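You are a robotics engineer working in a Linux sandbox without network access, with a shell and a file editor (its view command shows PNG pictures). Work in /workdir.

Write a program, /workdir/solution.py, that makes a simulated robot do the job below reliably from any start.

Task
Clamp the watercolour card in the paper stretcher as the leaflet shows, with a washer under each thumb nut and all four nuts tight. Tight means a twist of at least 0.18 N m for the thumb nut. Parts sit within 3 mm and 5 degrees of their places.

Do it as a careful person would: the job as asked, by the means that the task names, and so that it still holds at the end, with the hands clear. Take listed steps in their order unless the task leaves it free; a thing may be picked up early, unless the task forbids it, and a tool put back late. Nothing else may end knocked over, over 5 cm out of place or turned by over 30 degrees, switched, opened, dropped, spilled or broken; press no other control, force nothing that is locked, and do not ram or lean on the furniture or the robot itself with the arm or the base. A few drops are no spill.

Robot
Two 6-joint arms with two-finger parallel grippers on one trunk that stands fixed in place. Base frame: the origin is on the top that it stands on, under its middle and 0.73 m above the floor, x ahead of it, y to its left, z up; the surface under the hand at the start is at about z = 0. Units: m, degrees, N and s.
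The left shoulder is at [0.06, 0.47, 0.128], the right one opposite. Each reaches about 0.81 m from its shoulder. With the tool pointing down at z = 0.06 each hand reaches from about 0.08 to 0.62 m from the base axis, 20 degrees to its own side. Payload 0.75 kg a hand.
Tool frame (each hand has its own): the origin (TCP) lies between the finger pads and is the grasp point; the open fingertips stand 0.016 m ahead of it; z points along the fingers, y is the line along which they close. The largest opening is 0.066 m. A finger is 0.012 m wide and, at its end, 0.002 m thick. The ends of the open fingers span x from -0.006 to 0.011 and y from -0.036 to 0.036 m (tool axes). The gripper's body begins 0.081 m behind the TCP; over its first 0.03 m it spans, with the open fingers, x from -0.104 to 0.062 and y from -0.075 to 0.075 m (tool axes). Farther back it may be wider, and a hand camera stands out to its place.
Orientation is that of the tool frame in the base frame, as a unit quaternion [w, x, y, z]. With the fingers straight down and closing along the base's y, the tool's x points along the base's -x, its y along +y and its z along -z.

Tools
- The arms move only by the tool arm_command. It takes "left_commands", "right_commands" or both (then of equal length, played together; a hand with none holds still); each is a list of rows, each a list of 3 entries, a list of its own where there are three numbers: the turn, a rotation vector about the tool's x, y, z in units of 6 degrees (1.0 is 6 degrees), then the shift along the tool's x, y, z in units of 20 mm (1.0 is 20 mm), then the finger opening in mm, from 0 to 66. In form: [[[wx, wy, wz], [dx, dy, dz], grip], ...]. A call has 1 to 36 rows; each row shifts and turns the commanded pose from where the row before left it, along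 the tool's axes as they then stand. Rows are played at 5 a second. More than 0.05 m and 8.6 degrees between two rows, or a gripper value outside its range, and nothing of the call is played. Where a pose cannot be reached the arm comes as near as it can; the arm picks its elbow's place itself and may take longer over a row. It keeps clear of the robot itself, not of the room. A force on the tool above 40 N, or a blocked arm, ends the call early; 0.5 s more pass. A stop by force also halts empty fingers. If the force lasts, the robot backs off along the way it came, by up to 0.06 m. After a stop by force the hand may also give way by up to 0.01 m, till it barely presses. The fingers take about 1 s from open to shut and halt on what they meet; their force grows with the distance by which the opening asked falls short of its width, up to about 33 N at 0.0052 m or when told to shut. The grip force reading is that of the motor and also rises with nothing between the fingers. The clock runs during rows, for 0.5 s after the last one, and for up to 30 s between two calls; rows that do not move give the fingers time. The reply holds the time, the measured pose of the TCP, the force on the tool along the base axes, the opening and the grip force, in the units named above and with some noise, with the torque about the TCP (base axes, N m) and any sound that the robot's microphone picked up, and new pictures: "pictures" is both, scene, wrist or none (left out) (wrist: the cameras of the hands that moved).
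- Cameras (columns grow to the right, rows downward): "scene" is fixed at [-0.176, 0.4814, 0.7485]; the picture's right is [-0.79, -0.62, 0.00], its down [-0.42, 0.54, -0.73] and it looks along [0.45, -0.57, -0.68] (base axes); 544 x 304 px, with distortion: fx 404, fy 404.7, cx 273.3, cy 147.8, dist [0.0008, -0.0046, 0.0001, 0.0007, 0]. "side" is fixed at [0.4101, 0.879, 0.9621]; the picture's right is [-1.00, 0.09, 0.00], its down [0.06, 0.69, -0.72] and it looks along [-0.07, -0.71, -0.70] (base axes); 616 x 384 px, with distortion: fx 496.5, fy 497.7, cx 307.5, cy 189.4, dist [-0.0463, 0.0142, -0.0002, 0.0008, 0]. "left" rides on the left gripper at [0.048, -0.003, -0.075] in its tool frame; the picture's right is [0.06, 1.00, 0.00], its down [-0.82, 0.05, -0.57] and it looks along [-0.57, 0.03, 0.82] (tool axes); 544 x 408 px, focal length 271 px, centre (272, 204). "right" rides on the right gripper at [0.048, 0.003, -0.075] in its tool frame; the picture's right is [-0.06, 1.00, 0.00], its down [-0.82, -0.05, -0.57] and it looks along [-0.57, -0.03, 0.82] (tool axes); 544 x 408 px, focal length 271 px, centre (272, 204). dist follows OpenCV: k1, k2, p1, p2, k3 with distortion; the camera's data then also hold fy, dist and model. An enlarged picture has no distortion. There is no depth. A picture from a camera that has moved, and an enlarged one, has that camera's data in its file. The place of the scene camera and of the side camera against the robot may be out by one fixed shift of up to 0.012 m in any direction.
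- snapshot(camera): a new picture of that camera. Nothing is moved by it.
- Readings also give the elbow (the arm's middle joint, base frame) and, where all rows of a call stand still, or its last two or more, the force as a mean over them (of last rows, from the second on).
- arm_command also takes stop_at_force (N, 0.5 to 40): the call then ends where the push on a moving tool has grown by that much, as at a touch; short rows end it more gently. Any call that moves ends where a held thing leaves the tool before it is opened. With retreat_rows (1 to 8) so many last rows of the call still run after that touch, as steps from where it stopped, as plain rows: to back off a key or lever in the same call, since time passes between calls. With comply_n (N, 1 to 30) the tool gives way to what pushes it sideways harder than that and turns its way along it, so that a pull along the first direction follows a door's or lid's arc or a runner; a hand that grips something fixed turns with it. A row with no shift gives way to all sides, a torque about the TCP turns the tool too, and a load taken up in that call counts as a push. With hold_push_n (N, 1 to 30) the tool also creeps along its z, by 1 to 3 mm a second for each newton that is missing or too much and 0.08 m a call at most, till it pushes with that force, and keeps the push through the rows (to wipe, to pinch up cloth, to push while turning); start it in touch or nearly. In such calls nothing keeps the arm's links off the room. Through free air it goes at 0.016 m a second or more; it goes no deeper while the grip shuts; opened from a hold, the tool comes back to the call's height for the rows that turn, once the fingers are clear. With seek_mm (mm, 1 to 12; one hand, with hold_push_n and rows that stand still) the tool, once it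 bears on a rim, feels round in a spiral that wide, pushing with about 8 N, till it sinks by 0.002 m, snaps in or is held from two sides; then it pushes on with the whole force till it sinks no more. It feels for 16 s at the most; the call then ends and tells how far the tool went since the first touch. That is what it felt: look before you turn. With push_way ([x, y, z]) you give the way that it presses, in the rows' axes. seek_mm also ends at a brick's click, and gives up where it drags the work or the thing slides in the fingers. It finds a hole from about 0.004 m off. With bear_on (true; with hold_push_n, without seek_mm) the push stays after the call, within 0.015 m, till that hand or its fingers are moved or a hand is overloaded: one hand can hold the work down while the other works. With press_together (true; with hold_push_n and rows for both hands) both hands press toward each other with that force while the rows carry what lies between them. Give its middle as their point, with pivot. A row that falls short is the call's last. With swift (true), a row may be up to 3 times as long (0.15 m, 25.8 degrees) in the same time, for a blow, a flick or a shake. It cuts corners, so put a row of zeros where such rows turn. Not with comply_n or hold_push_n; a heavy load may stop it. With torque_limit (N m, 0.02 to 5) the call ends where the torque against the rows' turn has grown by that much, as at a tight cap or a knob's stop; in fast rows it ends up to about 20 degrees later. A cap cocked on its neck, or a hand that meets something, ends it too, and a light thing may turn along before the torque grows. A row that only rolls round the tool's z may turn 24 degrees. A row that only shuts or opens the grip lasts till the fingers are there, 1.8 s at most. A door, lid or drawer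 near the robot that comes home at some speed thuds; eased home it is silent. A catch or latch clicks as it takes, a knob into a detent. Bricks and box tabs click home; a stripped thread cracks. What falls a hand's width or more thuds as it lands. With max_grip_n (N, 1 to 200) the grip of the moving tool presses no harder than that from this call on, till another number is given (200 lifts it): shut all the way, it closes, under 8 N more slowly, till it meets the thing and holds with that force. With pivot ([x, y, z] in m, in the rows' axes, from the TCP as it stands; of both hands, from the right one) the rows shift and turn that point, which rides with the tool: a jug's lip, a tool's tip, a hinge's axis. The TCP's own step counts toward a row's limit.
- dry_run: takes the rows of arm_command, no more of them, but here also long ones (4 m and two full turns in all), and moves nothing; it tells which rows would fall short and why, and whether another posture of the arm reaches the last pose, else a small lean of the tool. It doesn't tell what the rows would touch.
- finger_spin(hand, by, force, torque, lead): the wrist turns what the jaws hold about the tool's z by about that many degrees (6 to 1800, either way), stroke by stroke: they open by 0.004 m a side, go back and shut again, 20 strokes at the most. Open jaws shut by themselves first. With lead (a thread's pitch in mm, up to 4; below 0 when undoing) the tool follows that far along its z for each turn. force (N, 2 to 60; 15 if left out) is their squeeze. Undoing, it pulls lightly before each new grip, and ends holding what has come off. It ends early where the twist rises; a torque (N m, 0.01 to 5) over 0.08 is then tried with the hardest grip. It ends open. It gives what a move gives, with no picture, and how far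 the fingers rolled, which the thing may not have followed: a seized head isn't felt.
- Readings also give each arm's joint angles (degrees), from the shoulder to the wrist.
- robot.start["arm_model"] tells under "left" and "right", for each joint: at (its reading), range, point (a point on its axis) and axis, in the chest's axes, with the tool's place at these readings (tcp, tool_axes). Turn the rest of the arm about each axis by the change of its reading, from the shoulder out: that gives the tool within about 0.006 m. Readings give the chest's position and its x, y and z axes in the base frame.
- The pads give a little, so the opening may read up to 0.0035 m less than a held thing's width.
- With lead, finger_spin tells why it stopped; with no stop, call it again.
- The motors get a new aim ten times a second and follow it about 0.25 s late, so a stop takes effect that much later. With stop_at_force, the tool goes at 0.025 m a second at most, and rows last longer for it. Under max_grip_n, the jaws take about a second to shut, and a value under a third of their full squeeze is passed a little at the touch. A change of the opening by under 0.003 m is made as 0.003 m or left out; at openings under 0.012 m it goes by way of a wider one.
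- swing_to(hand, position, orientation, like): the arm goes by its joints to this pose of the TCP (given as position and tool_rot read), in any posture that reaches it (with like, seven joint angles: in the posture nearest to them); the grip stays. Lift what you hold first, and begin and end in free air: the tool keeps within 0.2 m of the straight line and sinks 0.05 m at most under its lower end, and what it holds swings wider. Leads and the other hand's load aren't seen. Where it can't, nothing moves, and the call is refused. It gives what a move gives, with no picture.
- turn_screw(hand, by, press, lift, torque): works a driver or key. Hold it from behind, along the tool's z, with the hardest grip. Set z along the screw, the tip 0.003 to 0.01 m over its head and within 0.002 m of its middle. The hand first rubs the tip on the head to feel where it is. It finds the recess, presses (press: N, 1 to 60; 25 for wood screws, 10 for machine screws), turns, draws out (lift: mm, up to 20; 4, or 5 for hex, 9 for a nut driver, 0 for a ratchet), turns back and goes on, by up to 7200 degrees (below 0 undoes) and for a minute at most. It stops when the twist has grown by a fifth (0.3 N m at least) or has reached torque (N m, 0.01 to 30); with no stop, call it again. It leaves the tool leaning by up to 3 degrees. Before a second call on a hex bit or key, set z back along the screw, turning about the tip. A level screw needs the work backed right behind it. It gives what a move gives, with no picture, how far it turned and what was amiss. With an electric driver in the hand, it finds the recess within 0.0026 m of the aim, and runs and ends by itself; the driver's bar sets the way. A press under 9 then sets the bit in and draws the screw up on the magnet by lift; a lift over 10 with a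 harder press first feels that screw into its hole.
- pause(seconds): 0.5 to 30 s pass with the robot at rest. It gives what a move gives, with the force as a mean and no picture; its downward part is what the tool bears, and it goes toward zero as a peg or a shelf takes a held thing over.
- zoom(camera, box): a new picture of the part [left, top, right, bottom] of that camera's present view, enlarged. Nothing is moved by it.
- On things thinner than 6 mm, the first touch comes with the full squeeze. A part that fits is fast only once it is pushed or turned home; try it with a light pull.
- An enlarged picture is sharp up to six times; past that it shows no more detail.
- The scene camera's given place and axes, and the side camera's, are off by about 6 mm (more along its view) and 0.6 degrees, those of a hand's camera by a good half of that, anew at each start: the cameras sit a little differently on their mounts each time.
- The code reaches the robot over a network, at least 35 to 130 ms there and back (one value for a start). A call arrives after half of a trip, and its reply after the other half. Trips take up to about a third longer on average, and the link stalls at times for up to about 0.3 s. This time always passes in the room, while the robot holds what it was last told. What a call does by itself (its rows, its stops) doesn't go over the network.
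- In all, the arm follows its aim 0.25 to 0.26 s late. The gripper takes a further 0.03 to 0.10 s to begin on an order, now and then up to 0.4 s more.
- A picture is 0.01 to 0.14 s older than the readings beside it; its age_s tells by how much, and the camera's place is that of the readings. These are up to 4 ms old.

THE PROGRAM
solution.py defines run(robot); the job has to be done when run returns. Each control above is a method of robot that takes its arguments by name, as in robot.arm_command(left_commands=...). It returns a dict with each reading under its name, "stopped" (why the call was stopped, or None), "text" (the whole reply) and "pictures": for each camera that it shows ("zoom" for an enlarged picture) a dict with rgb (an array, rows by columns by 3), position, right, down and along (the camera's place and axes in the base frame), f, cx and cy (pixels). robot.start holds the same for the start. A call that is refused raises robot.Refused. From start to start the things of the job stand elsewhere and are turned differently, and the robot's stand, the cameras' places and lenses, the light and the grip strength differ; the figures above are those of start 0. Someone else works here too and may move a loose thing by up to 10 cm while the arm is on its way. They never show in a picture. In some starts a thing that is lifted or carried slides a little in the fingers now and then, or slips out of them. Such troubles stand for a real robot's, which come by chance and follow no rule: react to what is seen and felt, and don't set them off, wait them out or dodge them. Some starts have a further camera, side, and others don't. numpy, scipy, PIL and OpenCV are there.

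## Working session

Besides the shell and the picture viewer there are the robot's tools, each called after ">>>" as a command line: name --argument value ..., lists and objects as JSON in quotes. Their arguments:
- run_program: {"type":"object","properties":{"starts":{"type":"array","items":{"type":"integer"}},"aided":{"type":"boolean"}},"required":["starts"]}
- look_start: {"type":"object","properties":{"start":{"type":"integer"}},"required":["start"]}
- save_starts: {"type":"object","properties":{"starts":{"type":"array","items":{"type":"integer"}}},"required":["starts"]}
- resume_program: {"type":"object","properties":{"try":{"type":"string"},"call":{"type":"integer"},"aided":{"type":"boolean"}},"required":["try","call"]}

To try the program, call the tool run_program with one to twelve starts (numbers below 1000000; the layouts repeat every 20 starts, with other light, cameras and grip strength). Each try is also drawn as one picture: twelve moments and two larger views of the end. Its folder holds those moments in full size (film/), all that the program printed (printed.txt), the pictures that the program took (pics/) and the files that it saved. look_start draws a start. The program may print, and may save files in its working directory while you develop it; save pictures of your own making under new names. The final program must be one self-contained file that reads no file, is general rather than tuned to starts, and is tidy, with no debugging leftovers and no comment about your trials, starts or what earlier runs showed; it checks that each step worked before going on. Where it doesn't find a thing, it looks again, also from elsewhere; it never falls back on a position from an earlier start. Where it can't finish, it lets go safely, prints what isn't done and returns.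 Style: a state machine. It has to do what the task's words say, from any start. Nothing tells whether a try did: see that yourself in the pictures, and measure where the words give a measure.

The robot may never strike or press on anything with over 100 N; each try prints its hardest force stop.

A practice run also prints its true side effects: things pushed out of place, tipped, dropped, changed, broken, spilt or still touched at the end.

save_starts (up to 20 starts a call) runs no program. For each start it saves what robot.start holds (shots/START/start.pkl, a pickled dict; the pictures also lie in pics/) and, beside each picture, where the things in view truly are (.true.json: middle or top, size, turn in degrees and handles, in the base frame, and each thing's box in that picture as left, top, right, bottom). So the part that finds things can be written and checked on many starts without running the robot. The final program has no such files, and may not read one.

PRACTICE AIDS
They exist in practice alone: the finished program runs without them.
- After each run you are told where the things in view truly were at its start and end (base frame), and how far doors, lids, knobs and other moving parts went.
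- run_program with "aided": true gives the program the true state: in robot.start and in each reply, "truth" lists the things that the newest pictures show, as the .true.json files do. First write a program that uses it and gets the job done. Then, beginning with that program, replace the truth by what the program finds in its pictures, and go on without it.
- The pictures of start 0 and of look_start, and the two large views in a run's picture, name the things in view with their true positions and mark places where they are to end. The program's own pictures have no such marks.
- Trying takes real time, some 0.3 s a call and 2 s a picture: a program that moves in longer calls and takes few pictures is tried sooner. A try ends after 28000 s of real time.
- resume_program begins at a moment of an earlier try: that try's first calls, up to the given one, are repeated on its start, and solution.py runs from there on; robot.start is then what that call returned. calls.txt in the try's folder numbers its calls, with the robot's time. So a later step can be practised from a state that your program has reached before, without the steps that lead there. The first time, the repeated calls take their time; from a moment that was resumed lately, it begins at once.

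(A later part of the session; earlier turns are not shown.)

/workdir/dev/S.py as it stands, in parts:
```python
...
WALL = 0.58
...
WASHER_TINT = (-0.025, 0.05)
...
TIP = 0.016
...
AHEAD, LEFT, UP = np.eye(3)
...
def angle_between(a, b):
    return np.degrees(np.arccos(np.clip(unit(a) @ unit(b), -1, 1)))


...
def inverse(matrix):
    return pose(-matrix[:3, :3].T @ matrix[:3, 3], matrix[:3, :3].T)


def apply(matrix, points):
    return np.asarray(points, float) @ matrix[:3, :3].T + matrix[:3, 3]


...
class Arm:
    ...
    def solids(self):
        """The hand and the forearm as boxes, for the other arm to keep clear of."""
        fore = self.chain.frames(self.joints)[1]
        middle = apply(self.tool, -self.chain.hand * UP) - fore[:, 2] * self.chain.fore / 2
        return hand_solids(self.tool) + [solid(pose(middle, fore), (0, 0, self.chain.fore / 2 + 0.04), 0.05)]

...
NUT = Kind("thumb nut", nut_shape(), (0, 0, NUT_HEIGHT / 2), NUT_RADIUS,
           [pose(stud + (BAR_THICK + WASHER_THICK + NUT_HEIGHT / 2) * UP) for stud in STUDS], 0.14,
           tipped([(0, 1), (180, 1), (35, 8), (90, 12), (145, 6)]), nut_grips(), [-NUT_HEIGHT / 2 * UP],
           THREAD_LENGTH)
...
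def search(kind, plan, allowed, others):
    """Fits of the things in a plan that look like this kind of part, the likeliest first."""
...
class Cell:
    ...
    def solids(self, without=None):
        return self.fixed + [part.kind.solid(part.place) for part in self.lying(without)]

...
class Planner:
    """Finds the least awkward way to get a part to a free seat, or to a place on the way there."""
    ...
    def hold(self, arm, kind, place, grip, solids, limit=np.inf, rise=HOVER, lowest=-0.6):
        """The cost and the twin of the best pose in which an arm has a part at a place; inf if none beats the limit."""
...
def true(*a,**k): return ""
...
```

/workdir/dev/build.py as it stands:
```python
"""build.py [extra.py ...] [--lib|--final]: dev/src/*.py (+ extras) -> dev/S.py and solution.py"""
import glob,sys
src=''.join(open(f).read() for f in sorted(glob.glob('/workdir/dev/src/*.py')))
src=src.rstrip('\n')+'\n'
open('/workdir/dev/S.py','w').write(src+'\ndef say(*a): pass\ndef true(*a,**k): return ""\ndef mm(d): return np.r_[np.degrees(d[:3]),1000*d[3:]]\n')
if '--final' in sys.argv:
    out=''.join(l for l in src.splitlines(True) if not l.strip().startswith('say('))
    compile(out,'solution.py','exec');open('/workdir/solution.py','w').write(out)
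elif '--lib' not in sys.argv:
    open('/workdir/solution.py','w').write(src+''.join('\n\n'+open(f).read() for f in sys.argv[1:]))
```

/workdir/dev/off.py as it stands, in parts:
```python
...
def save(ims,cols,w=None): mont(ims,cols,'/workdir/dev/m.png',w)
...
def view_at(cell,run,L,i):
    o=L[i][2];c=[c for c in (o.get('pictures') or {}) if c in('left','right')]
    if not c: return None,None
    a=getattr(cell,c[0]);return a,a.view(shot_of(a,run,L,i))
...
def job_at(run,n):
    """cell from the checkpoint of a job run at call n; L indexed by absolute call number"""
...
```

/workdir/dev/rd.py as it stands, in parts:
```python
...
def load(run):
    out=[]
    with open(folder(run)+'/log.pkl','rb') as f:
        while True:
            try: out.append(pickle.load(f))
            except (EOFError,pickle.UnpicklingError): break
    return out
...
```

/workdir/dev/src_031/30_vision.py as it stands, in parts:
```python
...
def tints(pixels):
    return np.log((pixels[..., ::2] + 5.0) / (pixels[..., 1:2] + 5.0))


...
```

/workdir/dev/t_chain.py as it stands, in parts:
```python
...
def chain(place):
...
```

View /workdir/dev/m.png

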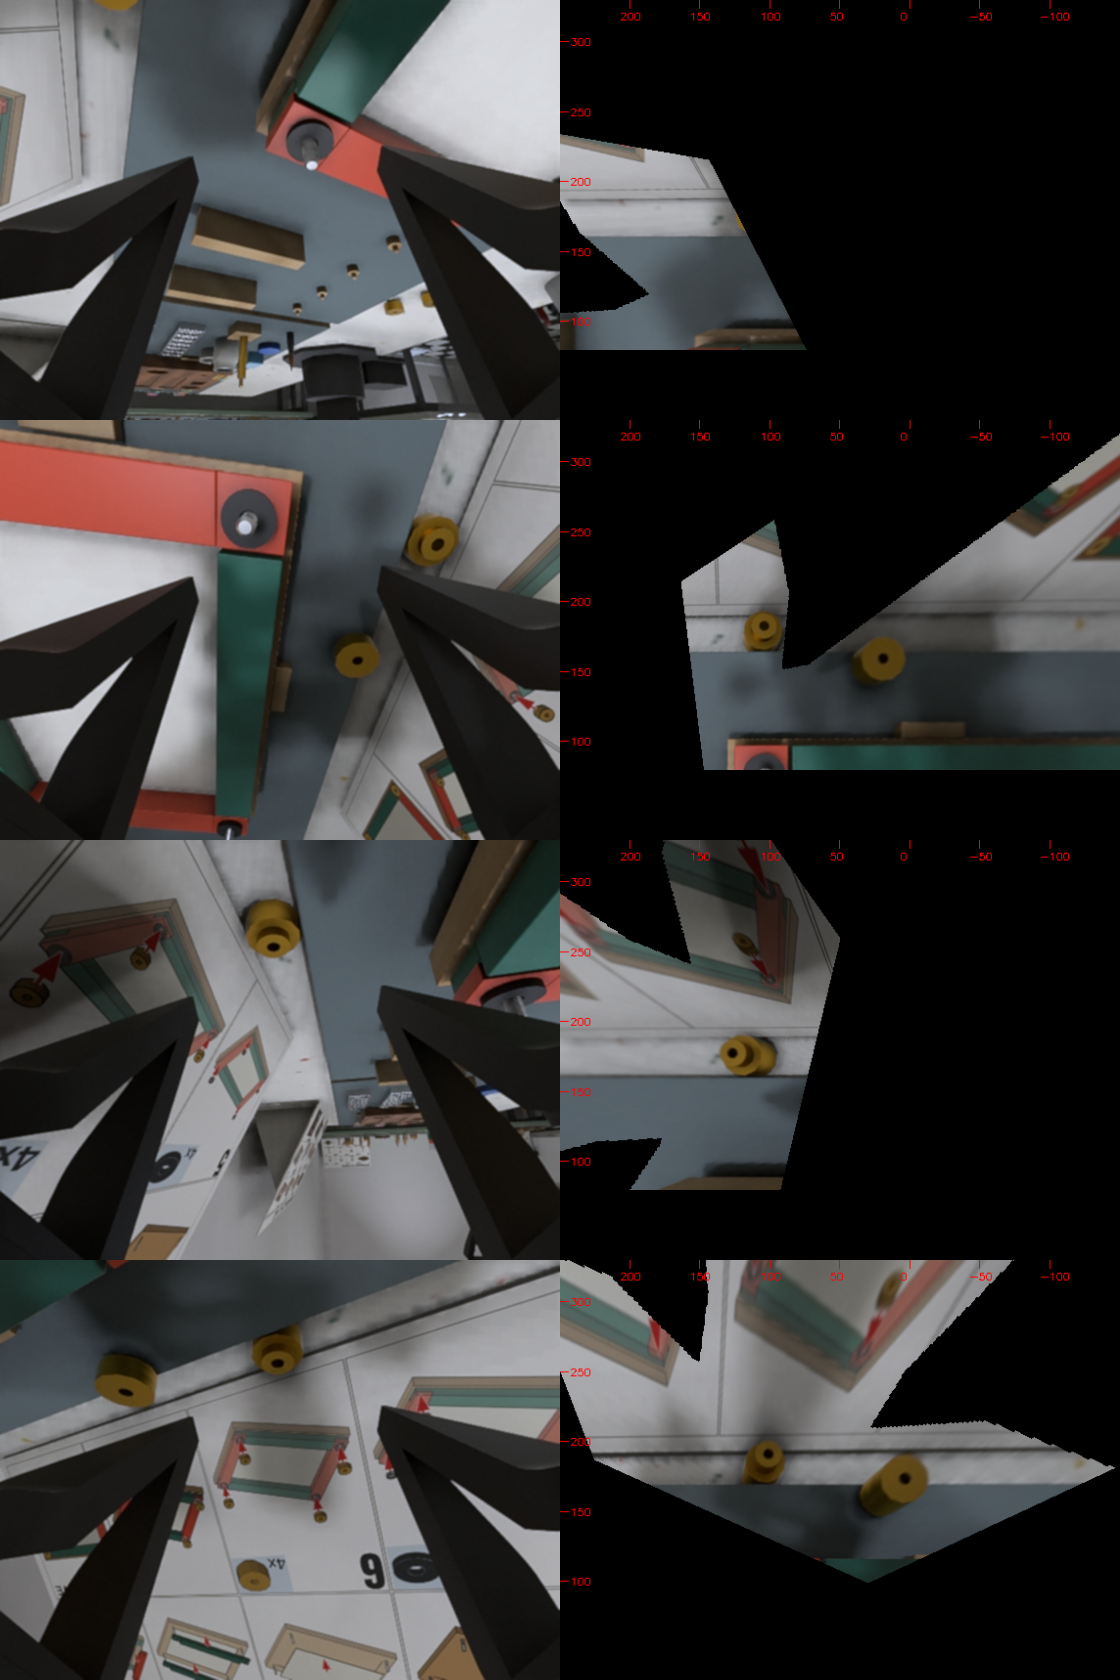

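```bash
cd /workdir; python3 - <<'EOF'
import json,glob
for s in sorted(glob.glob('shots/*'),key=lambda p:int(p.split('/')[1])):
    T={}
    for f in glob.glob(s+'/pics/*.true.json'):
        d=json.load(open(f)); d=d if isinstance(d,list) else d.get('things',d)
        for t in d:
            T.setdefault(t['name'],[]).append(t)
    l=T.get('stretcher leaflet',[None])[0];b=T['stretcher base'][0]
    key=[k for k in b if k not in('name','box','size')]
    if l: print(s,{k:l[k] for k in l if k not in('name','box')},[b[k] for k in key], sorted(set(tuple(t[key[0]]) for t in T.get('thumb nut',[]) if t[key[0]][0]>0.46)))
EOF
```

```text
shots/1 {'centre': [0.649, -0.132, 0.133], 'size': [0.42, 0.193, 0.265], 'yaw': -90.0, 'tilt': 0, 'foot_top_z': [0.0, 0.265]} [[0.36, -0.108, 0.041], -90.0, 0, [0.012, 0.069]] []Traceback (most recent call last):
  File "<stdin>", line 8, in <module>
KeyError: 'stretcher base'
```

```bash
cd /workdir/dev; cat src/40_kinematics.py; grep -n "def hand_cloud" -A22 src/*.py | cut -d- -f3- | cut -c1-200
```

```text
# ---------------------------------------------------------------- kinematics and calibration

class Chain:
    """Closed-form kinematics of a waist, two links and a spherical wrist, without any errors."""

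    def __init__(self, model, chest):
        points = np.array(model["point"], float)
        self.shoulder = points[1] + chest
        self.upper = np.linalg.norm(points[3] - points[1])
        self.fore = np.linalg.norm(points[5] - points[3])
        self.hand = np.linalg.norm(model["tcp"] - points[5])
        self.side = np.sign(self.shoulder[1])
        waist = sorted([-self.side * WAIST_INWARD, self.side * WAIST_OUTWARD])
        self.limits = np.radians([waist, (-60, 79), (10, 147), (-130, 130), (14, 124), (-172, 172)])
        self.wall, self.refused = -np.inf, []

    def frames(self, joints):
        """The axes of the upper arm, the forearm, the wrist and the tool."""
        upper = turn(joints[0] * UP) @ turn(joints[1] * LEFT)
        fore = upper @ turn(joints[2] * LEFT)
        wrist = fore @ turn(joints[3] * UP) @ turn(joints[4] * LEFT)
        return upper, fore, wrist, wrist @ turn(joints[5] * UP)

    def forward(self, joints):
        upper, fore, _, tool = self.frames(joints)
        return pose(self.shoulder + self.upper * upper[:, 2] + self.fore * fore[:, 2] + self.hand * tool[:, 2], tool)

    def solve(self, tool):
        """The joints for a pose or a stack of poses, elbow up; past its reach, those of a straight arm."""
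        x, y, z = (tool[..., :3, 3] - self.hand * tool[..., :3, 2] - self.shoulder).T
        waist = np.arctan2(y, x)
        bend = np.arccos(np.clip((x * x + y * y + z * z - self.upper ** 2 - self.fore ** 2)
                                 / (2 * self.upper * self.fore), -1, 1))
        lift = np.arctan2(np.hypot(x, y), z) - np.arctan2(self.fore * np.sin(bend), self.upper + self.fore * np.cos(bend))
        x, y, z = np.moveaxis(tool[..., :3, :3].T, 1, 0)
        x, y = np.cos(waist) * x + np.sin(waist) * y, np.cos(waist) * y - np.sin(waist) * x
        x, z = np.cos(lift + bend) * x - np.sin(lift + bend) * z, np.cos(lift + bend) * z + np.sin(lift + bend) * x
        return np.array([waist, lift, bend, np.arctan2(y[2], x[2]), np.arccos(np.clip(z[2], -1, 1)),
                         np.arctan2(z[1], -z[0])]).T

    def room(self, joints):
        """How many degrees the joints stay from their nearest limit; the wall limits the elbow, too."""
        elbow = self.shoulder[1] + self.upper * np.sin(joints[..., 0]) * np.sin(joints[..., 1])
        own = np.minimum(joints - self.limits[:, 0], self.limits[:, 1] - joints).min(-1)
        return np.degrees(np.minimum(own, 3 * (elbow - self.wall - ELBOW_ROOM) / self.upper))

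    def strain(self, joints):
        """How awkward a posture is: a nearly straight elbow, a joint near its limit, a twisted wrist.

        It is out of the question near a limit, or near a posture that the robot has refused.
        """
        _, _, elbow, twist, _, roll = np.degrees(joints).T
        room = self.room(joints)
        for posture in self.refused:
            room = room * (np.abs(joints - posture)[..., :5].max(-1) > np.radians(7))
        return np.where(room < 1, np.inf, np.interp(elbow, (10, 35, 45), (34, 4, 0)) + np.interp(room, (1, 4, 10), (16, 4, 0))
                        + 0.03 * np.abs(twist) + 0.02 * np.abs(roll))

    def levers(self, joints):
        """The lever of the hand's weight about each joint."""
        upper, fore, wrist, _ = self.frames(joints)
        hand = 0.5 * self.hand * np.array([-wrist[1, 2], wrist[0, 2], 0])
        elbow = hand @ upper[:, 1] + self.fore * np.sin(joints[1] + joints[2])
        return np.array([0, elbow + self.upper * np.sin(joints[1]), elbow, hand @ fore[:, 2], hand @ wrist[:, 1], 0])


class Calibration:
    """Where hand and camera truly are, learned from sightings of the stretcher's base and of the fingers.

    The unknowns are the joints' offsets, their sag, the arm's mounting and the camera's mounting.
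    """

    SIGMA = np.r_[np.radians([1.5, 1, 1, 3, 2, 3]), np.radians([0.01, 0.3, 0.3, 2, 2, 0.01]),
                  np.radians([0.4, 0.4, 3]), 0.02, 0.02, 0.004, np.radians([0.5] * 3), [0.004] * 3]

    def __init__(self, chain, lens):
        self.chain, self.lens = chain, lens
        self.errors = np.zeros(len(self.SIGMA))
        self.covariance = np.diag(self.SIGMA ** 2)

    def mounting(self, errors):
        return moved(pose(self.chain.shoulder), errors[12:18]) @ pose(-self.chain.shoulder)

    def eye(self, errors=None):
        """The camera's pose in the tool's frame."""
        return moved(self.lens, (self.errors if errors is None else errors)[18:])

    def tool(self, joints, errors=None):
        errors = self.errors if errors is None else errors
        bent = joints + errors[:6] + errors[6:12] * self.chain.levers(joints)
        return self.mounting(errors) @ self.chain.forward(bent)

    def joints(self, tool):
        bent = self.chain.solve(inverse(self.mounting(self.errors)) @ tool) - self.errors[:6]
        return bent - self.errors[6:12] * self.chain.levers(bent)

    def expected(self, joints, place, errors):
        """A thing's pose before the camera; with no joints, its place is given in the tool's frame."""
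        holder = np.eye(4) if joints is None else self.tool(joints, errors)
        return inverse(holder @ self.eye(errors)) @ place

    def slopes(self, joints, place):
        here = self.expected(joints, place, self.errors)
        return np.array([difference(self.expected(joints, place, self.errors + step), here) / 1e-6
                         for step in 1e-6 * np.eye(len(self.errors))]).T

    def doubt(self, joints, place):
        """The covariance with which a thing in a known place shows, in that place's outer axes."""
        back = np.kron(np.eye(2), place[:3, :3] @ self.expected(joints, place, self.errors)[:3, :3].T)
        slopes = back @ self.slopes(joints, place)
        return slopes @ self.covariance @ slopes.T

    def sighting(self, joints, place, camera, fit):
        """The fit of a thing whose place is known, as seen from the camera, with its weight."""
        into = np.kron(np.eye(2), camera[:3, :3].T)
        noise = into @ np.linalg.inv(fit.information + np.eye(6)) @ into.T + spread(0.05, 0.0002)
        return joints, place, inverse(camera) @ fit.place, np.linalg.inv(noise)

    def learn(self, sightings):
        """Solves for the errors. Sightings that disagree count less; the newest is believed at first."""
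        slopes = [self.slopes(joints, place) for joints, place, _, _ in sightings]
        for believed in (len(sightings) - 1, None, None, None):
            normal, pull = np.diag(self.SIGMA ** -2), -self.errors / self.SIGMA ** 2
            for index, (slope, (joints, place, seen, weight)) in enumerate(zip(slopes, sightings)):
                miss = difference(seen, self.expected(joints, place, self.errors))
                weighted = slope.T @ weight / (1 if index == believed else 1 + miss @ weight @ miss / 12)
                normal, pull = normal + weighted @ slope, pull + weighted @ miss
            self.covariance = np.linalg.inv(normal)
            self.errors = self.errors + self.covariance @ pull

    def miss(self, sighting):
        """How far a sighting is from what is expected, in standard deviations."""
        joints, place, seen, weight = sighting
        miss = difference(seen, self.expected(joints, place, self.errors))
        return np.sqrt(miss @ weight @ miss / 6)


src/20_shapes.py:189:def hand_cloud(gap):
    """Points all over the gripper in the tool's frame, and how much room each stands for."""
    points, pads = [], []
    for depth in (0, 0.002, 0.005, 0.009, 0.014, 0.02, 0.028, 0.038, 0.05, 0.065, 0.08):
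        for x in np.linspace(-0.002 - 0.36 * depth, 0.0085 + 0.3 * depth, 4):
            for y in (0.1 * depth, 0.002 + 0.44 * depth):
                points += [(x, side * (gap / 2 + y), TIP - depth) for side in (-1, 1)]
                pads += [0.06 * depth] * 2
    for z in (-0.081, -0.111):
        for x in np.linspace(-0.104, 0.062, 10):
            for y in np.linspace(-0.075, 0.075, 9):
                points.append((x, y, z))
                pads.append(0.007)
    return np.array(points), np.array(pads)
```

```bash
cd /workdir; python3 - <<'EOF'
import json,glob
for s in sorted(glob.glob('shots/*'),key=lambda p:int(p.split('/')[1])):
    T={}
    for f in glob.glob(s+'/pics/*.true.json'):
        d=json.load(open(f)); d=d if isinstance(d,list) else d.get('things',d)
        for t in d:
            T.setdefault(t['name'],[]).append(t)
    l=T.get('stretcher leaflet',[None])[0];b=T.get('stretcher base',[None])[0]
    print(s,l and (l['centre'],l['size'],l['yaw']),b and b['centre'], sorted(set(tuple(t['centre']) for t in T.get('thumb nut',[]) if t['centre'][0]>0.46)))
EOF
```

```text
shots/0 None [0.36, -0.058, 0.041] [(0.51, 0.069, 0.02)]
shots/1 ([0.649, -0.132, 0.133], [0.42, 0.193, 0.265], -90.0) [0.36, -0.108, 0.041] []
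shots/2 None [0.36, -0.058, 0.041] []
shots/3 None [0.36, -0.058, 0.041] [(0.468, 0.103, 0.02)]
shots/4 None [0.36, -0.158, 0.041] [(0.503, -0.047, 0.02), (0.508, -0.12, 0.02)]
shots/5 None [0.36, -0.108, 0.041] []
shots/6 None [0.36, -0.058, 0.041] [(0.513, 0.103, 0.02)]
shots/7 None [0.36, -0.058, 0.041] []
shots/8 None [0.36, -0.058, 0.041] []
shots/9 None [0.36, -0.108, 0.041] []
shots/10 None [0.36, -0.058, 0.041] []
shots/11 None [0.36, -0.108, 0.041] [(0.504, -0.03, 0.02)]
shots/12 None None [(0.513, 0.274, 0.02)]
shots/13 ([0.638, -0.042, 0.133], [0.42, 0.193, 0.265], -89.0) [0.36, -0.058, 0.041] []
shots/14 None [0.36, -0.058, 0.041] [(0.502, 0.044, 0.02)]
shots/15 None [0.36, -0.058, 0.041] [(0.493, 0.1, 0.02)]
shots/16 None [0.36, -0.058, 0.041] []
shots/17 ([0.649, -0.091, 0.133], [0.42, 0.193, 0.265], -90.0) [0.36, -0.058, 0.041] []
shots/18 ([0.633, -0.059, 0.133], [0.42, 0.193, 0.265], -90.0) [0.36, -0.058, 0.041] []
shots/19 None [0.36, -0.108, 0.041] []
```

```bash
cd /workdir/dev; cat > t_leaf2.py <<'EOF'
import glob,pickle,os,re
seen={}
for f in sorted(glob.glob('/workdir/runs/0[23]*/log.pkl'),reverse=True):
    k=int(re.search(r'start(\d+)',f).group(1))%20
    if k in seen: continue
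    try:
        fh=open(f,'rb')
        for n in range(60):
            e=pickle.load(fh)
            ts=[t for t in (e[2].get('truth') or []) if t['name']=='stretcher leaflet'] if isinstance(e[2],dict) else []
            if ts: seen[k]=(ts[0]['centre'],ts[0]['yaw'],ts[0]['size']);break
    except Exception as ex: pass
for k in sorted(seen): print(k,seen[k], 'foot %.0f'%(1000*(seen[k][0][0]-0.0965-0.36)))
EOF
python3 t_leaf2.py
```

```text
0 ([0.653, -0.064, 0.133], -90.0, [0.42, 0.193, 0.265]) foot 196
1 ([0.649, -0.132, 0.133], -90.0, [0.42, 0.193, 0.265]) foot 192
2 ([0.647, -0.074, 0.133], -91.0, [0.42, 0.193, 0.265]) foot 190
3 ([0.643, -0.087, 0.133], -87.0, [0.42, 0.193, 0.265]) foot 186
4 ([0.645, -0.122, 0.133], -89.0, [0.42, 0.193, 0.265]) foot 188
5 ([0.639, -0.005, 0.133], -92.0, [0.42, 0.193, 0.265]) foot 182
6 ([0.647, -0.058, 0.133], -90.0, [0.42, 0.193, 0.265]) foot 190
7 ([0.636, 0.037, 0.133], -89.0, [0.42, 0.193, 0.265]) foot 180
8 ([0.645, -0.037, 0.133], -91.0, [0.42, 0.193, 0.265]) foot 188
9 ([0.646, -0.026, 0.133], -90.0, [0.42, 0.193, 0.265]) foot 190
10 ([0.637, -0.073, 0.133], -89.0, [0.42, 0.193, 0.265]) foot 180
11 ([0.644, -0.124, 0.133], -88.0, [0.42, 0.193, 0.265]) foot 188
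12 ([0.643, 0.017, 0.133], -91.0, [0.42, 0.193, 0.265]) foot 186
13 ([0.638, -0.042, 0.133], -89.0, [0.42, 0.193, 0.265]) foot 182
14 ([0.647, 0.019, 0.133], -90.0, [0.42, 0.193, 0.265]) foot 190
15 ([0.647, -0.058, 0.133], -90.0, [0.42, 0.193, 0.265]) foot 190
16 ([0.647, -0.023, 0.133], -92.0, [0.42, 0.193, 0.265]) foot 190
17 ([0.649, -0.091, 0.133], -90.0, [0.42, 0.193, 0.265]) foot 192
18 ([0.633, -0.059, 0.133], -90.0, [0.42, 0.193, 0.265]) foot 176
19 ([0.642, -0.124, 0.133], -91.0, [0.42, 0.193, 0.265]) foot 186
```

```bash
cd /workdir/dev; python3 build.py --lib; cat > t_chan.py <<'EOF'
from off import *
cell=job_at('031_start144',855);pl=Planner(cell);cell.right.chain.wall=cell.base[1,3]-WALL
nut=[p for p in cell.parts if p.kind is NUT and not p.done][0]
print(apply(inverse(cell.base),nut.place[:3,3]),angle_between(nut.place[:3,2],UP))
def holds(solids,tag):
    out=[]
    for arm in cell.arms:
        for g in NUT.grips:
            c,tw=pl.hold(arm,NUT,nut.place,g,solids)
            if c<np.inf:
                gp=g.place[:3,2];out.append('%s p%.0f d%.1f c%.0f'%(arm.name[0],np.degrees(np.arctan2(gp[0],-gp[2])),1000*(TIP-g.place[2,3]),c))
    print(tag,len(out),out[:40])
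S_=cell.solids(nut)
holds(S_,'all')
holds(S_[:4]+S_[5:],'no leaflet')
holds(S_[:1],'table only')
EOF
python3 t_chan.py
```

```text
[ 0.18  0.11 -0.03] 0.0
all 5 ['r p-20 d3.2 c28', 'r p-20 d1.2 c28', 'r p15 d-0.9 c33', 'r p-20 d-0.8 c27', 'r p20 d-0.8 c13']
no leaflet 9 ['r p15 d5.1 c35', 'r p15 d3.1 c33', 'r p-20 d3.2 c28', 'r p15 d1.1 c33', 'r p-20 d1.2 c28', 'r p20 d1.2 c13', 'r p15 d-0.9 c33', 'r p-20 d-0.8 c27', 'r p20 d-0.8 c13']
table only 80 ['l p-35 d5.5 c32', 'l p35 d5.5 c36', 'l p-40 d5.6 c10', 'l p40 d5.6 c15', 'l p-45 d5.7 c6', 'l p-50 d5.9 c9', 'l p-35 d3.5 c30', 'l p35 d3.5 c34', 'l p-40 d3.6 c10', 'l p40 d3.6 c14', 'l p-45 d3.7 c6', 'l p-50 d3.9 c9', 'l p-35 d1.5 c28', 'l p35 d1.5 c32', 'l p-40 d1.6 c9', 'l p40 d1.6 c14', 'l p-45 d1.7 c5', 'l p-50 d1.9 c9', 'l p-35 d-0.5 c26', 'l p35 d-0.5 c30', 'l p-40 d-0.4 c9', 'l p40 d-0.4 c14', 'l p-45 d-0.3 c5', 'l p-50 d-0.1 c9', 'r p-15 d5.1 c23', 'r p15 d5.1 c27', 'r p-20 d5.2 c6', 'r p20 d5.2 c11', 'r p-25 d5.2 c3', 'r p25 d5.2 c7', 'r p-30 d5.3 c4', 'r p30 d5.3 c8', 'r p-35 d5.5 c4', 'r p35 d5.5 c8', 'r p-40 d5.6 c7', 'r p40 d5.6 c9', 'r p-45 d5.7 c9', 'r p-15 d3.1 c23', 'r p15 d3.1 c27', 'r p-50 d5.9 c10']
```

```bash
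cd /workdir/dev; sed -n 790,815p ../runs/031_start144/out.txt | cut -c1-160; sed -i 's/855)/858)/; s/if p.kind is NUT and not p.done\]\[0\]/if p.kind is NUT and not p.done][0]/' t_chan.py; python3 t_chan.py
```

```text
   pull [0.   0.14 0.2  0.27 0.33 0.34] friction 0.07 [ 1.2  -0.88  0.04] gap 23.1     TRUE err [ 4.7  4.1 11.8]  tilt 179/0 [0.44, -0.273, 0.064] #851
[853 t=1929 r=1283 c=143] VERIFY 
   base 0.64 0.54 252 [-0.   -0.   -0.39 -0.29 -0.14  0.09]
   seated? 0.86 0.79 2 [ 0.42  0.55 -0.   -0.61  0.93  0.63]     TRUE err [-0.3  1.3  1.2]  tilt 1/0 [0.44, -0.273, 0.064] #855
[855 t=1935 r=1286 c=144] CHOOSE 
[855 t=1935 r=1286 c=144] INSPECT thumb nut [518. -41.   9.]
   inspect thumb nut [516.97 -42.51   9.34] tilt 179 0.87 [0.92 0.85]
[857 t=1946 r=1292 c=146] PLAN 
[857 t=1946 r=1304 c=158] SHOVE 
TROUBLE neither hand can get at the thumb nut
[857 t=1946 r=1304 c=158] RECOVER 
[858 t=1962 r=1307 c=158] CHOOSE 
[858 t=1962 r=1307 c=158] INSPECT thumb nut [517. -43.   9.]
   inspect thumb nut [517.01 -41.87   8.86] tilt 178 0.75 [0.82 0.69]
[860 t=1968 r=1312 c=161] PLAN 
[860 t=1968 r=1323 c=171] SHOVE 
TROUBLE neither hand can get at the thumb nut
[860 t=1968 r=1323 c=171] RECOVER 
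[861 t=1982 r=1326 c=171] CHOOSE 
[861 t=1982 r=1326 c=171] INSPECT thumb nut [517. -42.   9.]
   inspect thumb nut [517.58 -41.68   8.16] tilt 179 0.78 [0.71 0.86]
[863 t=1988 r=1330 c=173] PLAN 
[863 t=1988 r=1343 c=186] SHOVE 
TROUBLE neither hand can get at the thumb nut
[863 t=1988 r=1344 c=186] RECOVER 
[864 t=2004 r=1347 c=186] CHOOSE 
[ 0.18  0.11 -0.03] 0.0
all 8 ['r p-20 d5.2 c26', 'r p-20 d3.2 c26', 'r p15 d1.1 c32', 'r p-20 d1.2 c26', 'r p20 d1.2 c13', 'r p15 d-0.9 c31', 'r p-20 d-0.8 c25', 'r p20 d-0.8 c13']
no leaflet 11 ['r p-20 d5.2 c26', 'r p15 d3.1 c31', 'r p-20 d3.2 c26', 'r p20 d3.2 c13', 'r p15 d1.1 c31', 'r p-20 d1.2 c26', 'r p20 d1.2 c13', 'r p-15 d-0.9 c34', 'r p15 d-0.9 c31', 'r p-20 d-0.8 c25', 'r p20 d-0.8 c13']
table only 80 ['l p-35 d5.5 c33', 'l p35 d5.5 c36', 'l p-40 d5.6 c11', 'l p40 d5.6 c15', 'l p-45 d5.7 c6', 'l p-50 d5.9 c9', 'l p-35 d3.5 c31', 'l p35 d3.5 c34', 'l p-40 d3.6 c10', 'l p40 d3.6 c14', 'l p-45 d3.7 c6', 'l p-50 d3.9 c9', 'l p-35 d1.5 c29', 'l p35 d1.5 c32', 'l p-40 d1.6 c10', 'l p40 d1.6 c14', 'l p-45 d1.7 c6', 'l p-50 d1.9 c9', 'l p-35 d-0.5 c27', 'l p35 d-0.5 c30', 'l p-40 d-0.4 c9', 'l p40 d-0.4 c14', 'l p-45 d-0.3 c5', 'l p-50 d-0.1 c9', 'r p-15 d5.1 c22', 'r p15 d5.1 c26', 'r p-20 d5.2 c6', 'r p20 d5.2 c11', 'r p-25 d5.2 c3', 'r p25 d5.2 c7', 'r p-30 d5.3 c4', 'r p30 d5.3 c8', 'r p-35 d5.5 c4', 'r p35 d5.5 c8', 'r p-40 d5.6 c7', 'r p40 d5.6 c9', 'r p-45 d5.7 c9', 'r p-15 d3.1 c21', 'r p15 d3.1 c25', 'r p-50 d5.9 c10']
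```

```bash
cd /workdir/dev; sed -i 's/^print(apply/nut.place=pose(nut.place[:3,3],about(LEFT,180))\nprint(apply/' t_chan.py; python3 t_chan.py; grep -n "def leaning" -A8 src/10_geometry.py; grep -n "def levelled" -A6 src/*.py
```

```text
[ 0.18  0.11 -0.03] 180.0
all 3 ['r p-165 d7.9 c58', 'r p-165 d5.9 c56', 'r p-165 d3.9 c56']
no leaflet 3 ['r p-165 d7.9 c57', 'r p-165 d5.9 c56', 'r p-165 d3.9 c56']
table only 37 ['l p-140 d5.4 c14', 'l p-145 d5.5 c32', 'l p145 d5.5 c28', 'l p130 d3.1 c9', 'l p135 d3.3 c5', 'l p-140 d3.4 c14', 'l p140 d3.4 c9', 'l p-145 d3.5 c30', 'l p145 d3.5 c26', 'r p-155 d7.8 c7', 'r p-160 d7.8 c10', 'r p-165 d7.9 c24', 'r p-140 d5.4 c9', 'r p-145 d5.5 c8', 'r p145 d5.5 c4', 'r p-150 d5.7 c8', 'r p150 d5.7 c4', 'r p-155 d5.8 c7', 'r p155 d5.8 c3', 'r p-160 d5.8 c10', 'r p130 d3.1 c10', 'r p160 d5.8 c5', 'r p-165 d5.9 c24', 'r p135 d3.3 c9', 'r p165 d5.9 c20', 'r p-140 d3.4 c9', 'r p140 d3.4 c7', 'r p-145 d3.5 c8', 'r p145 d3.5 c4', 'r p-150 d3.7 c8', 'r p150 d3.7 c4', 'r p-155 d3.8 c7', 'r p155 d3.8 c3', 'r p-160 d3.8 c10', 'r p160 d3.8 c5', 'r p-165 d3.9 c24', 'r p165 d3.9 c20']
41:def leaning(yaw, pitch=0.0, roll=0.0):
42-    """Axes of a tool that points down, turned by yaw, then tipped toward its camera and to its side."""
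43-    return about(UP, yaw) @ DOWNWARD @ about(LEFT, pitch) @ about(AHEAD, roll)
44-
45-
46-def pose(position=(0, 0, 0), axes=None):
47-    matrix = np.eye(4)
48-    matrix[:3, 3] = position
49-    if axes is not None:
src/10_geometry.py:87:def levelled(matrix):
src/10_geometry.py-88-    """The pose without its tilt."""
src/10_geometry.py-89-    return pose(matrix[:3, 3], about(UP, heading(matrix[:3, 0])))
src/10_geometry.py-90-
src/10_geometry.py-91-
src/10_geometry.py-92-def spread(degrees, metres, origin=None, pivot=None):
src/10_geometry.py-93-    """Covariance of a pose at origin that may turn about pivot and may shift."""
```

```bash
cd /workdir/dev; sed -n 1,75p src/60_finding.py; cat > t_w.py <<'EOF'
from off import *
run='031_start144'
L=load(run);cell=job_at(run,329)
ims=[]
for i in (317,318,319,342):
    a,v=view_at(cell,run,L,i)
    im=np.ascontiguousarray(np.clip(v.image,0,255)[...,::-1].astype(np.uint8))
    ims.append(cv2.resize(im[90:250,190:370],None,fx=2,fy=2))
save(ims,4)
EOF
python3 t_w.py
```

```text
# ---------------------------------------------------------------- finding things

class Plan:
    """The work top from above at some height, pieced together from views."""

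    CELL = 0.003

    def __init__(self, views, height, middle=(0.35, -0.07), reach=(0.35, 0.68)):
        self.views = views
        axes = [np.arange(at - far, at + far, self.CELL) for at, far in zip(middle, reach)]
        self.points = np.stack([*np.meshgrid(*axes, indexing="ij"), np.full((len(axes[0]), len(axes[1])), height)], -1)
        self.pixels = [view.project(self.points) for view in views]
        self.weights = []
        for view, pixels in zip(views, self.pixels):
            sight = view.camera[:3, 3] - self.points
            self.weights.append(view.shows(pixels) * (sight[..., 2] / np.linalg.norm(sight, axis=2)) ** 3)

    def layers(self, colour):
        return [view.sample(view.likely(colour), pixels) for view, pixels in zip(self.views, self.pixels)]

    def blend(self, layers):
        votes = sum(layer * weight for layer, weight in zip(layers, self.weights))
        return (votes / (sum(self.weights) + 0.02)).astype(np.float32)

    def share(self, colour):
        """From -1 to 1: whether each cell has this colour; 0 where no view shows it."""
        layers = [2 * layer - 1 for layer in self.layers(colour)]
        if colour == "brass":
            layers = [np.maximum(layer, 1.3 * view.sample(view.glare, pixels) - 1)
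                      for layer, view, pixels in zip(layers, self.views, self.pixels)]
        return self.blend(layers)

    def stencil(self, half, radius, yaw, border):
        """Weights for the mean over a turned and rounded rectangle, less that over a border round it."""
        reach = int((np.hypot(*half) + radius + 1.5 * border) / self.CELL) + 1
        cells = self.CELL * np.stack(np.mgrid[-reach:reach + 1, -reach:reach + 1], -1)
        past = np.abs(cells @ about(UP, yaw)[:2, :2]) - half
        away = np.linalg.norm(np.maximum(past, 0), axis=2) + np.minimum(past.max(2), 0) - radius
        inside = ramp(away, self.CELL / 2, -self.CELL / 2)
        around = ramp(away, border + self.CELL / 2, border - self.CELL / 2) - inside
        return (inside / inside.sum() - 0.5 * around / around.sum()).astype(np.float32)

    def rate(self, share, half, radius, border):
        """For each cell, how well the outline fits there at the best yaw (1 at most), and that yaw."""
        yaws = np.arange(-90, 90, 180 if radius else 3)
        ratings = np.array([cv2.filter2D(share, -1, self.stencil(np.array(half), radius, yaw, border),
                                         borderType=cv2.BORDER_CONSTANT) for yaw in yaws])
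        return ratings.max(0) / 1.5, yaws[ratings.argmax(0)]

    def dark_spots(self):
        """For each cell, by how much a washer there would be darker than all that lies round it."""
        layers = []
        for layer in self.layers("dark"):
            layer = cv2.GaussianBlur(layer, (0, 0), 0.5)
            steps = [np.roll(layer, np.round(2 * way[:2]).astype(int), (0, 1))
                     - np.roll(layer, np.round(4.7 * way[:2]).astype(int), (0, 1))
                     for way in (about(UP, angle)[:, 0] for angle in range(0, 360, 45))]
            layers.append(np.clip(np.sort(steps, 0)[1:3].mean(0) / 0.15, -0.3, 1))
        return self.blend(layers)


def find_base(views):
    """A wooden rectangle with the board's colour round it, or None."""
    plan = Plan(views, BASE_TOP)
    ratings, yaws = plan.rate((plan.share("wood") - plan.share("board")) / 2, BASE_HALF, 0, 0.03)
    cell = np.unravel_index(ratings.argmax(), ratings.shape)
    if ratings[cell] < 0.3:
        return None
    place = pose(plan.points[cell], about(UP, yaws[cell]))
    shape, doubt = base_shape(), spread([0.01, 0.01, 4], [0.015, 0.015, 0.0001])
    fits = [Fit([view], shape, place @ pose(axes=about(UP, yaw)), doubt, (12, 8, 5, 3))
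            for view in views for yaw in (-5, 0, 5)]
    fit = max(fits, key=lambda fit: (fit.support - 0.4) * fit.count)
    if fit.support < 0.6:
        return place
```

View /workdir/dev/m.png

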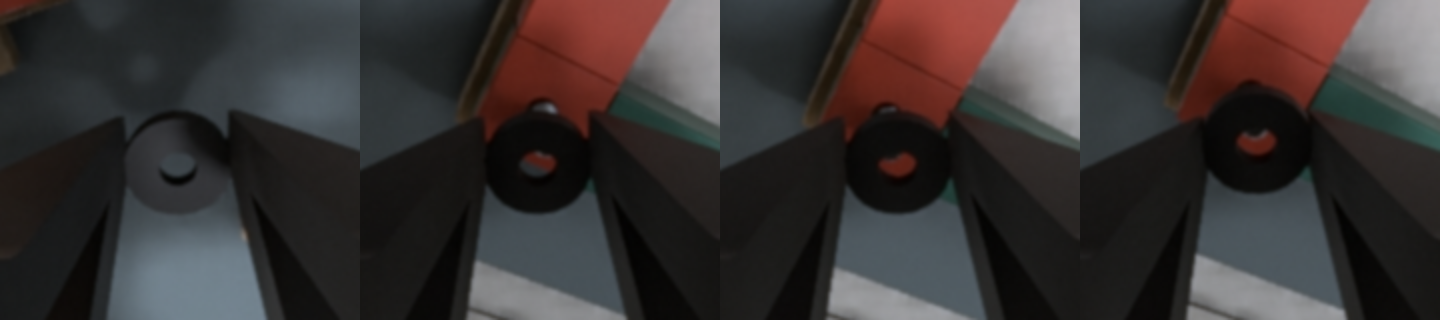

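```bash
cd /workdir/dev; sed -n 76,140p src/60_finding.py; sed -n 1,90p src/30_vision.py
```

```text
    return pose(np.r_[fit.place[:2, 3], place[2, 3]], about(UP, heading(fit.place[:3, 0])))


def telling_views(kind, views, place, count=3):
    """Those few views that show a part best, and from the most different sides."""
    worth, sights = [], []
    for view in views:
        sight = place[:3, 3] - view.camera[:3, 3]
        shown = view.shows(view.project(apply(place, kind.cloud))).mean()
        worth.append(shown ** 2 * (sight @ view.camera[:3, 2] > 0) * np.sqrt(abs(unit(sight)[2])) / (sight @ sight))
        sights.append(sight)
    chosen = []
    while len(chosen) < count and max(worth) > 0.5:
        chosen.append(int(np.argmax(worth)))
        worth = [value * ramp(angle_between(sight, sights[chosen[-1]]), 0, 30) for value, sight in zip(worth, sights)]
    return [views[index] for index in chosen]


def rated_fit(kind, views, guess, covariance, reaches, others=()):
    """A fit with a rating from 0 to 1 for how well it explains the views."""
    fit = Fit(views, kind.shape, guess, covariance, reaches, others)
    fit.rating = (fit.support + np.mean([overlap(view, kind.shape, fit.place, others) for view in views] or 0)) / 2
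    return fit


def identify(kind, views, rough, others=()):
    """Tries the ways in which a part may lie about a rough place, and returns the best fit.

    A washer's lean hardly shows, so it counts as level unless that fits clearly worse.
    """
    views = telling_views(kind, views, rough)
    doubt = spread({NUT: 15, CARD: (1, 1, 5)}.get(kind, 6), [0.006, 0.006, 0.008])
    reaches = (12, 7, 4) if kind.radius else (18, 10, 5)
    guesses = [rough @ pose(axes=stance) for stance in kind.stances]
    guesses += [rough @ pose(about(UP, yaw) @ (0.006, 0, 0)) for yaw in range(0, 360, 60) if kind.radius]
    fits = []
    for guess in guesses:
        fits.append(rated_fit(kind, views, guess, doubt, reaches, others))
        if len(fits) == 2 and max(fit.rating for fit in fits) > 0.9:
            break
    best = sorted(fits, key=lambda fit: -fit.rating)[:3]
    best = max((rated_fit(kind, views, fit.place, doubt, (5, 3, 3), others) for fit in best), key=lambda fit: fit.rating)
    if kind is not WASHER:
        return best
    level = rated_fit(kind, views, levelled(best.place), spread(0.5, 0.005), (7, 4, 3), others)
    return level if level.rating > best.rating - 0.08 else best


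def search(kind, plan, allowed, others):
    """Fits of the things in a plan that look like this kind of part, the likeliest first."""
    if kind is WASHER:
        ratings, yaws = plan.dark_spots(), np.zeros(plan.points.shape[:2])
    else:
        ratings, yaws = plan.rate(plan.share(kind.shape.colour), kind.half[:2], 0.85 * kind.radius,
                                  0.02 if kind is CARD else 0.009)
    ratings = ratings * allowed(plan.points)
    for _ in range(2 * len(kind.seats) + 1):
        cell = np.unravel_index(ratings.argmax(), ratings.shape)
        if ratings[cell] < (0.12 if kind is NUT else 0.3):
            return
        rough = pose(plan.points[cell], about(UP, yaws[cell]))
        yield identify(kind, plan.views, rough, others)
        ratings[(np.abs(apply(inverse(rough), plan.points)[..., :2]) < kind.size[:2] + 0.008).all(2)] = 0


# ---------------------------------------------------------------- pictures

def ramp(value, low, high):
    return np.clip((value - low) / (high - low), 0, 1)


def tints(pixels):
    return np.log((pixels[..., ::2] + 5.0) / (pixels[..., 1:2] + 5.0))


def gains_against(cast):
    return np.exp(-np.insert(cast, 1, 0))


def white_gains(rgb):
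    """Channel gains that make the bright, nearly neutral pixels of a picture grey."""
    pixels = np.asarray(rgb)[::3, ::3].reshape(-1, 3)
    pale = (np.abs(tints(pixels)).max(1) < 0.2) & (pixels[:, 1] > 130) & (pixels.max(1) < 245)
    return gains_against(np.median(tints(pixels[pale]), 0)) if pale.sum() > 300 else np.ones(3)


class View:
    """A picture with its camera's pose, and a likelihood map for each colour of the kit."""

    def __init__(self, picture, gains, camera=None):
        rgb = np.asarray(picture["rgb"])
        self.focal = np.array([picture["f"], picture.get("fy", picture["f"])], float)
        self.centre = np.array([picture["cx"], picture["cy"]], float) - 0.5
        if picture.get("dist") is not None:
            lens = np.array([[self.focal[0], 0, self.centre[0]], [0, self.focal[1], self.centre[1]], [0, 0, 1]])
            rgb = cv2.undistort(rgb, lens, np.asarray(picture["dist"], float))
        self.camera = picture_pose(picture) if camera is None else camera
        self.glare = ramp(rgb.max(2).astype(np.float32), 235, 250)
        self.image = cv2.GaussianBlur(rgb.astype(np.float32), (0, 0), 0.6) * gains.astype(np.float32)
        self.height, self.width = rgb.shape[:2]
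        self.blind = np.zeros((self.height, self.width), np.uint8)
        self.maps = {}

    def likely(self, colour):
        if colour not in self.maps:
            self.maps[colour] = self.colour_map(colour).astype(np.float32)
        return self.maps[colour]

    def colour_map(self, colour):
        soft = cv2.GaussianBlur(self.image, (0, 0), 0.7)
        level, (red, blue) = soft.max(2) + 5, np.moveaxis(tints(soft), 2, 0)
        if colour == "green":
            return ramp(-red - blue, 0.17, 0.33) * ramp(-red, 0.1, 0.25)
        if colour == "red":
            return ramp(red + 0.4 * blue, 0.25, 0.42)
        if colour == "wood":
            return ramp(red - blue, 0.13, 0.27) * ramp(red + 0.4 * blue, 0.42, 0.25)
        if colour == "brass":
            return ramp(-blue, 0.35, 0.7) * ramp(red, 0.65, 0.5)
        if colour == "board":
            return ramp(blue - red, 0.04, 0.11) * ramp(-red - blue, 0.33, 0.17)
        if colour == "white":
            neutral = ramp(red - blue, 0.25, 0.15) * ramp(blue - red - 0.1 * ramp(level, 130, 180), 0.13, 0.07)
            return np.maximum(neutral * ramp(level, 60, 100), self.glare * ramp(red - blue, 0.2, 0.1))
        tinge = np.hypot(red - WASHER_TINT[0], (blue - WASHER_TINT[1]) / 2)
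        if colour == "grey":
            return ramp(tinge, 0.075, 0.045) * ramp(level, 125, 95)
        if colour == "dark":
            return ramp(np.log(level) + 5 * np.minimum(tinge, 0.15), 5.7, 3.1)
        return ramp(level, 90, 55)

    def sides(self, colour, lines):
        """Along lines of pixels: how likely the colour is just before and just after each of them."""
        inside = self.sample(self.likely("dark" if colour == "grey" else colour), lines)
        before, after = (inside[:, :-6] + inside[:, 1:-5]) / 2, (inside[:, 5:-1] + inside[:, 6:]) / 2
        if colour == "grey":
            return ramp(before, 0.15, 0.3), ramp(before - after, 0.06, 0.01)
        if colour == "brass":
            return np.maximum(before, self.sample(self.glare, lines[:, :-6])), after
        return before, after

    def project(self, points):
        local = apply(inverse(self.camera), points)
        return self.centre + self.focal * local[..., :2] / np.maximum(local[..., 2:], 1e-3)

    def ray(self, pixels):
        flat = (np.asarray(pixels, float) - self.centre) / self.focal
        return np.concatenate([flat, np.ones_like(flat[..., :1])], -1) @ self.camera[:3, :3].T

    def on_plane(self, pixels, height):
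        rays = self.ray(pixels)
        return self.camera[:3, 3] + rays * (height - self.camera[2, 3]) / np.minimum(rays[..., 2:], -1e-3)

    def shows(self, pixels, margin=3):
        inside = ((pixels >= margin) & (pixels <= (self.width - 1 - margin, self.height - 1 - margin))).all(-1)
```

```bash
cd /workdir/dev; grep -n "^def overlap" -A22 src/30_vision.py; cat > t_w2.py <<'EOF'
from off import *
run='031_start144'
L=load(run);cell=job_at(run,329)
for i,(x,y) in ((317,(268,187)),(318,(255,178)),(319,(265,187)),(342,(268,176))):
    a,v=view_at(cell,run,L,i)
    soft=cv2.GaussianBlur(v.image,(0,0),0.7)[y-3:y+4,x-3:x+4].reshape(-1,3)
    red,blue=tints(soft).T
    print(i,soft.mean(0),red.mean(),blue.mean(),np.hypot(red-WASHER_TINT[0],(blue-WASHER_TINT[1])/2).mean())
EOF
python3 t_w2.py; grep -h "seated?" ../runs/031_*/out.txt | awk '{print $2}' | sort -n | head -20 | tr '\n' ' '; echo; grep -h "inspect washer" ../runs/03[01]_*/out.txt | sed 's/.*tilt [0-9]* //' | awk '{print $1}' | sort -n | head -20 | tr '\n' ' '; echo; grep -h "grip washer" ../runs/03[01]_*/out.txt | awk '{print $3"/"$4}' | sort -n | head -40 | tr '\n' ' '
```

```text
205:def overlap(view, shape, place, others=()):
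206-    """How well the shape's silhouette and its colour cover each other near its outline, from 0 to 1."""
207-    pixels = view.project(apply(place, shape.points))
208-    margin = 0.004 * view.focal[0] / np.linalg.norm(place[:3, 3] - view.camera[:3, 3]) + 2
209-    low = np.maximum(pixels.min(0) - margin, 0)
210-    high = np.minimum(pixels.max(0) + margin, (view.width, view.height))
211-    if (high - low).min() < 4:
212-        return 0.0
213-    step = max(1.0, np.sqrt(np.prod(high - low) / 4000))
214-    grid = np.stack(np.meshgrid(*(np.arange(a, b, step) for a, b in zip(low, high))), -1)
215-    eye = view.camera[:3, 3]
216-    rays = view.ray(grid.reshape(-1, 2))
217-
218-    def covered(solid, at, ends):
219-        return solid.hides(apply(inverse(at), eye), apply(inverse(at), ends)).reshape(grid.shape[:2])
220-
221-    inside = covered(shape, place, eye + 2 * rays)
222-    counted = (cv2.distanceTransform(np.uint8(~inside), cv2.DIST_L2, 3) <= margin / step + 0.5) & view.shows(grid)
223-    for other, other_place in others:
224-        counted &= ~covered(other, other_place, view.on_plane(grid.reshape(-1, 2), place[2, 3]))
225-    colour = view.sample(view.likely(shape.colour), grid)
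226-    if shape.colour == "brass":
227-        colour = np.maximum(colour, inside * view.sample(view.glare, grid))
317 [49.97 50.83 53.64] -0.015513719 0.049066205 0.009637208
318 [9.41 8.36 7.42] 0.07259759 -0.072252005 0.11615756
319 [13.25 12.79 11.72] 0.02643691 -0.06158697 0.078635775
342 [11.22 10.75  9.58] 0.029871034 -0.076517984 0.08519392
0.04 0.10 0.30 0.64 0.64 0.69 0.71 0.71 0.73 0.75 0.76 0.78 0.78 0.80 0.80 0.80 0.80 0.81 0.81 0.82 
0.03 0.12 0.19 0.23 0.31 0.38 0.70 0.71 0.72 0.72 0.74 0.74 0.74 0.75 0.75 0.75 0.76 0.78 0.78 0.79 
0.40/0.73 0.41/0.75 0.42/0.77 0.45/0.80 0.47/0.84 0.55/0.82 0.56/0.75 0.56/0.84 0.56/0.85 0.57/0.64 0.57/0.84 0.58/0.64 0.59/0.72 0.59/0.74 0.59/0.81 0.59/0.81 0.59/0.82 0.59/0.85 0.60/0.77 0.61/0.72 0.62/0.70 0.62/0.74 0.62/0.80 0.62/0.88 0.62/0.88 0.63/0.73 0.63/0.81 0.63/0.85 0.63/0.95 0.64/0.67 0.64/0.67 0.64/0.70 0.64/0.87 0.64/0.96 0.65/0.79 0.65/0.79 0.65/0.80 0.65/0.82 0.65/0.84 0.65/0.89 
```

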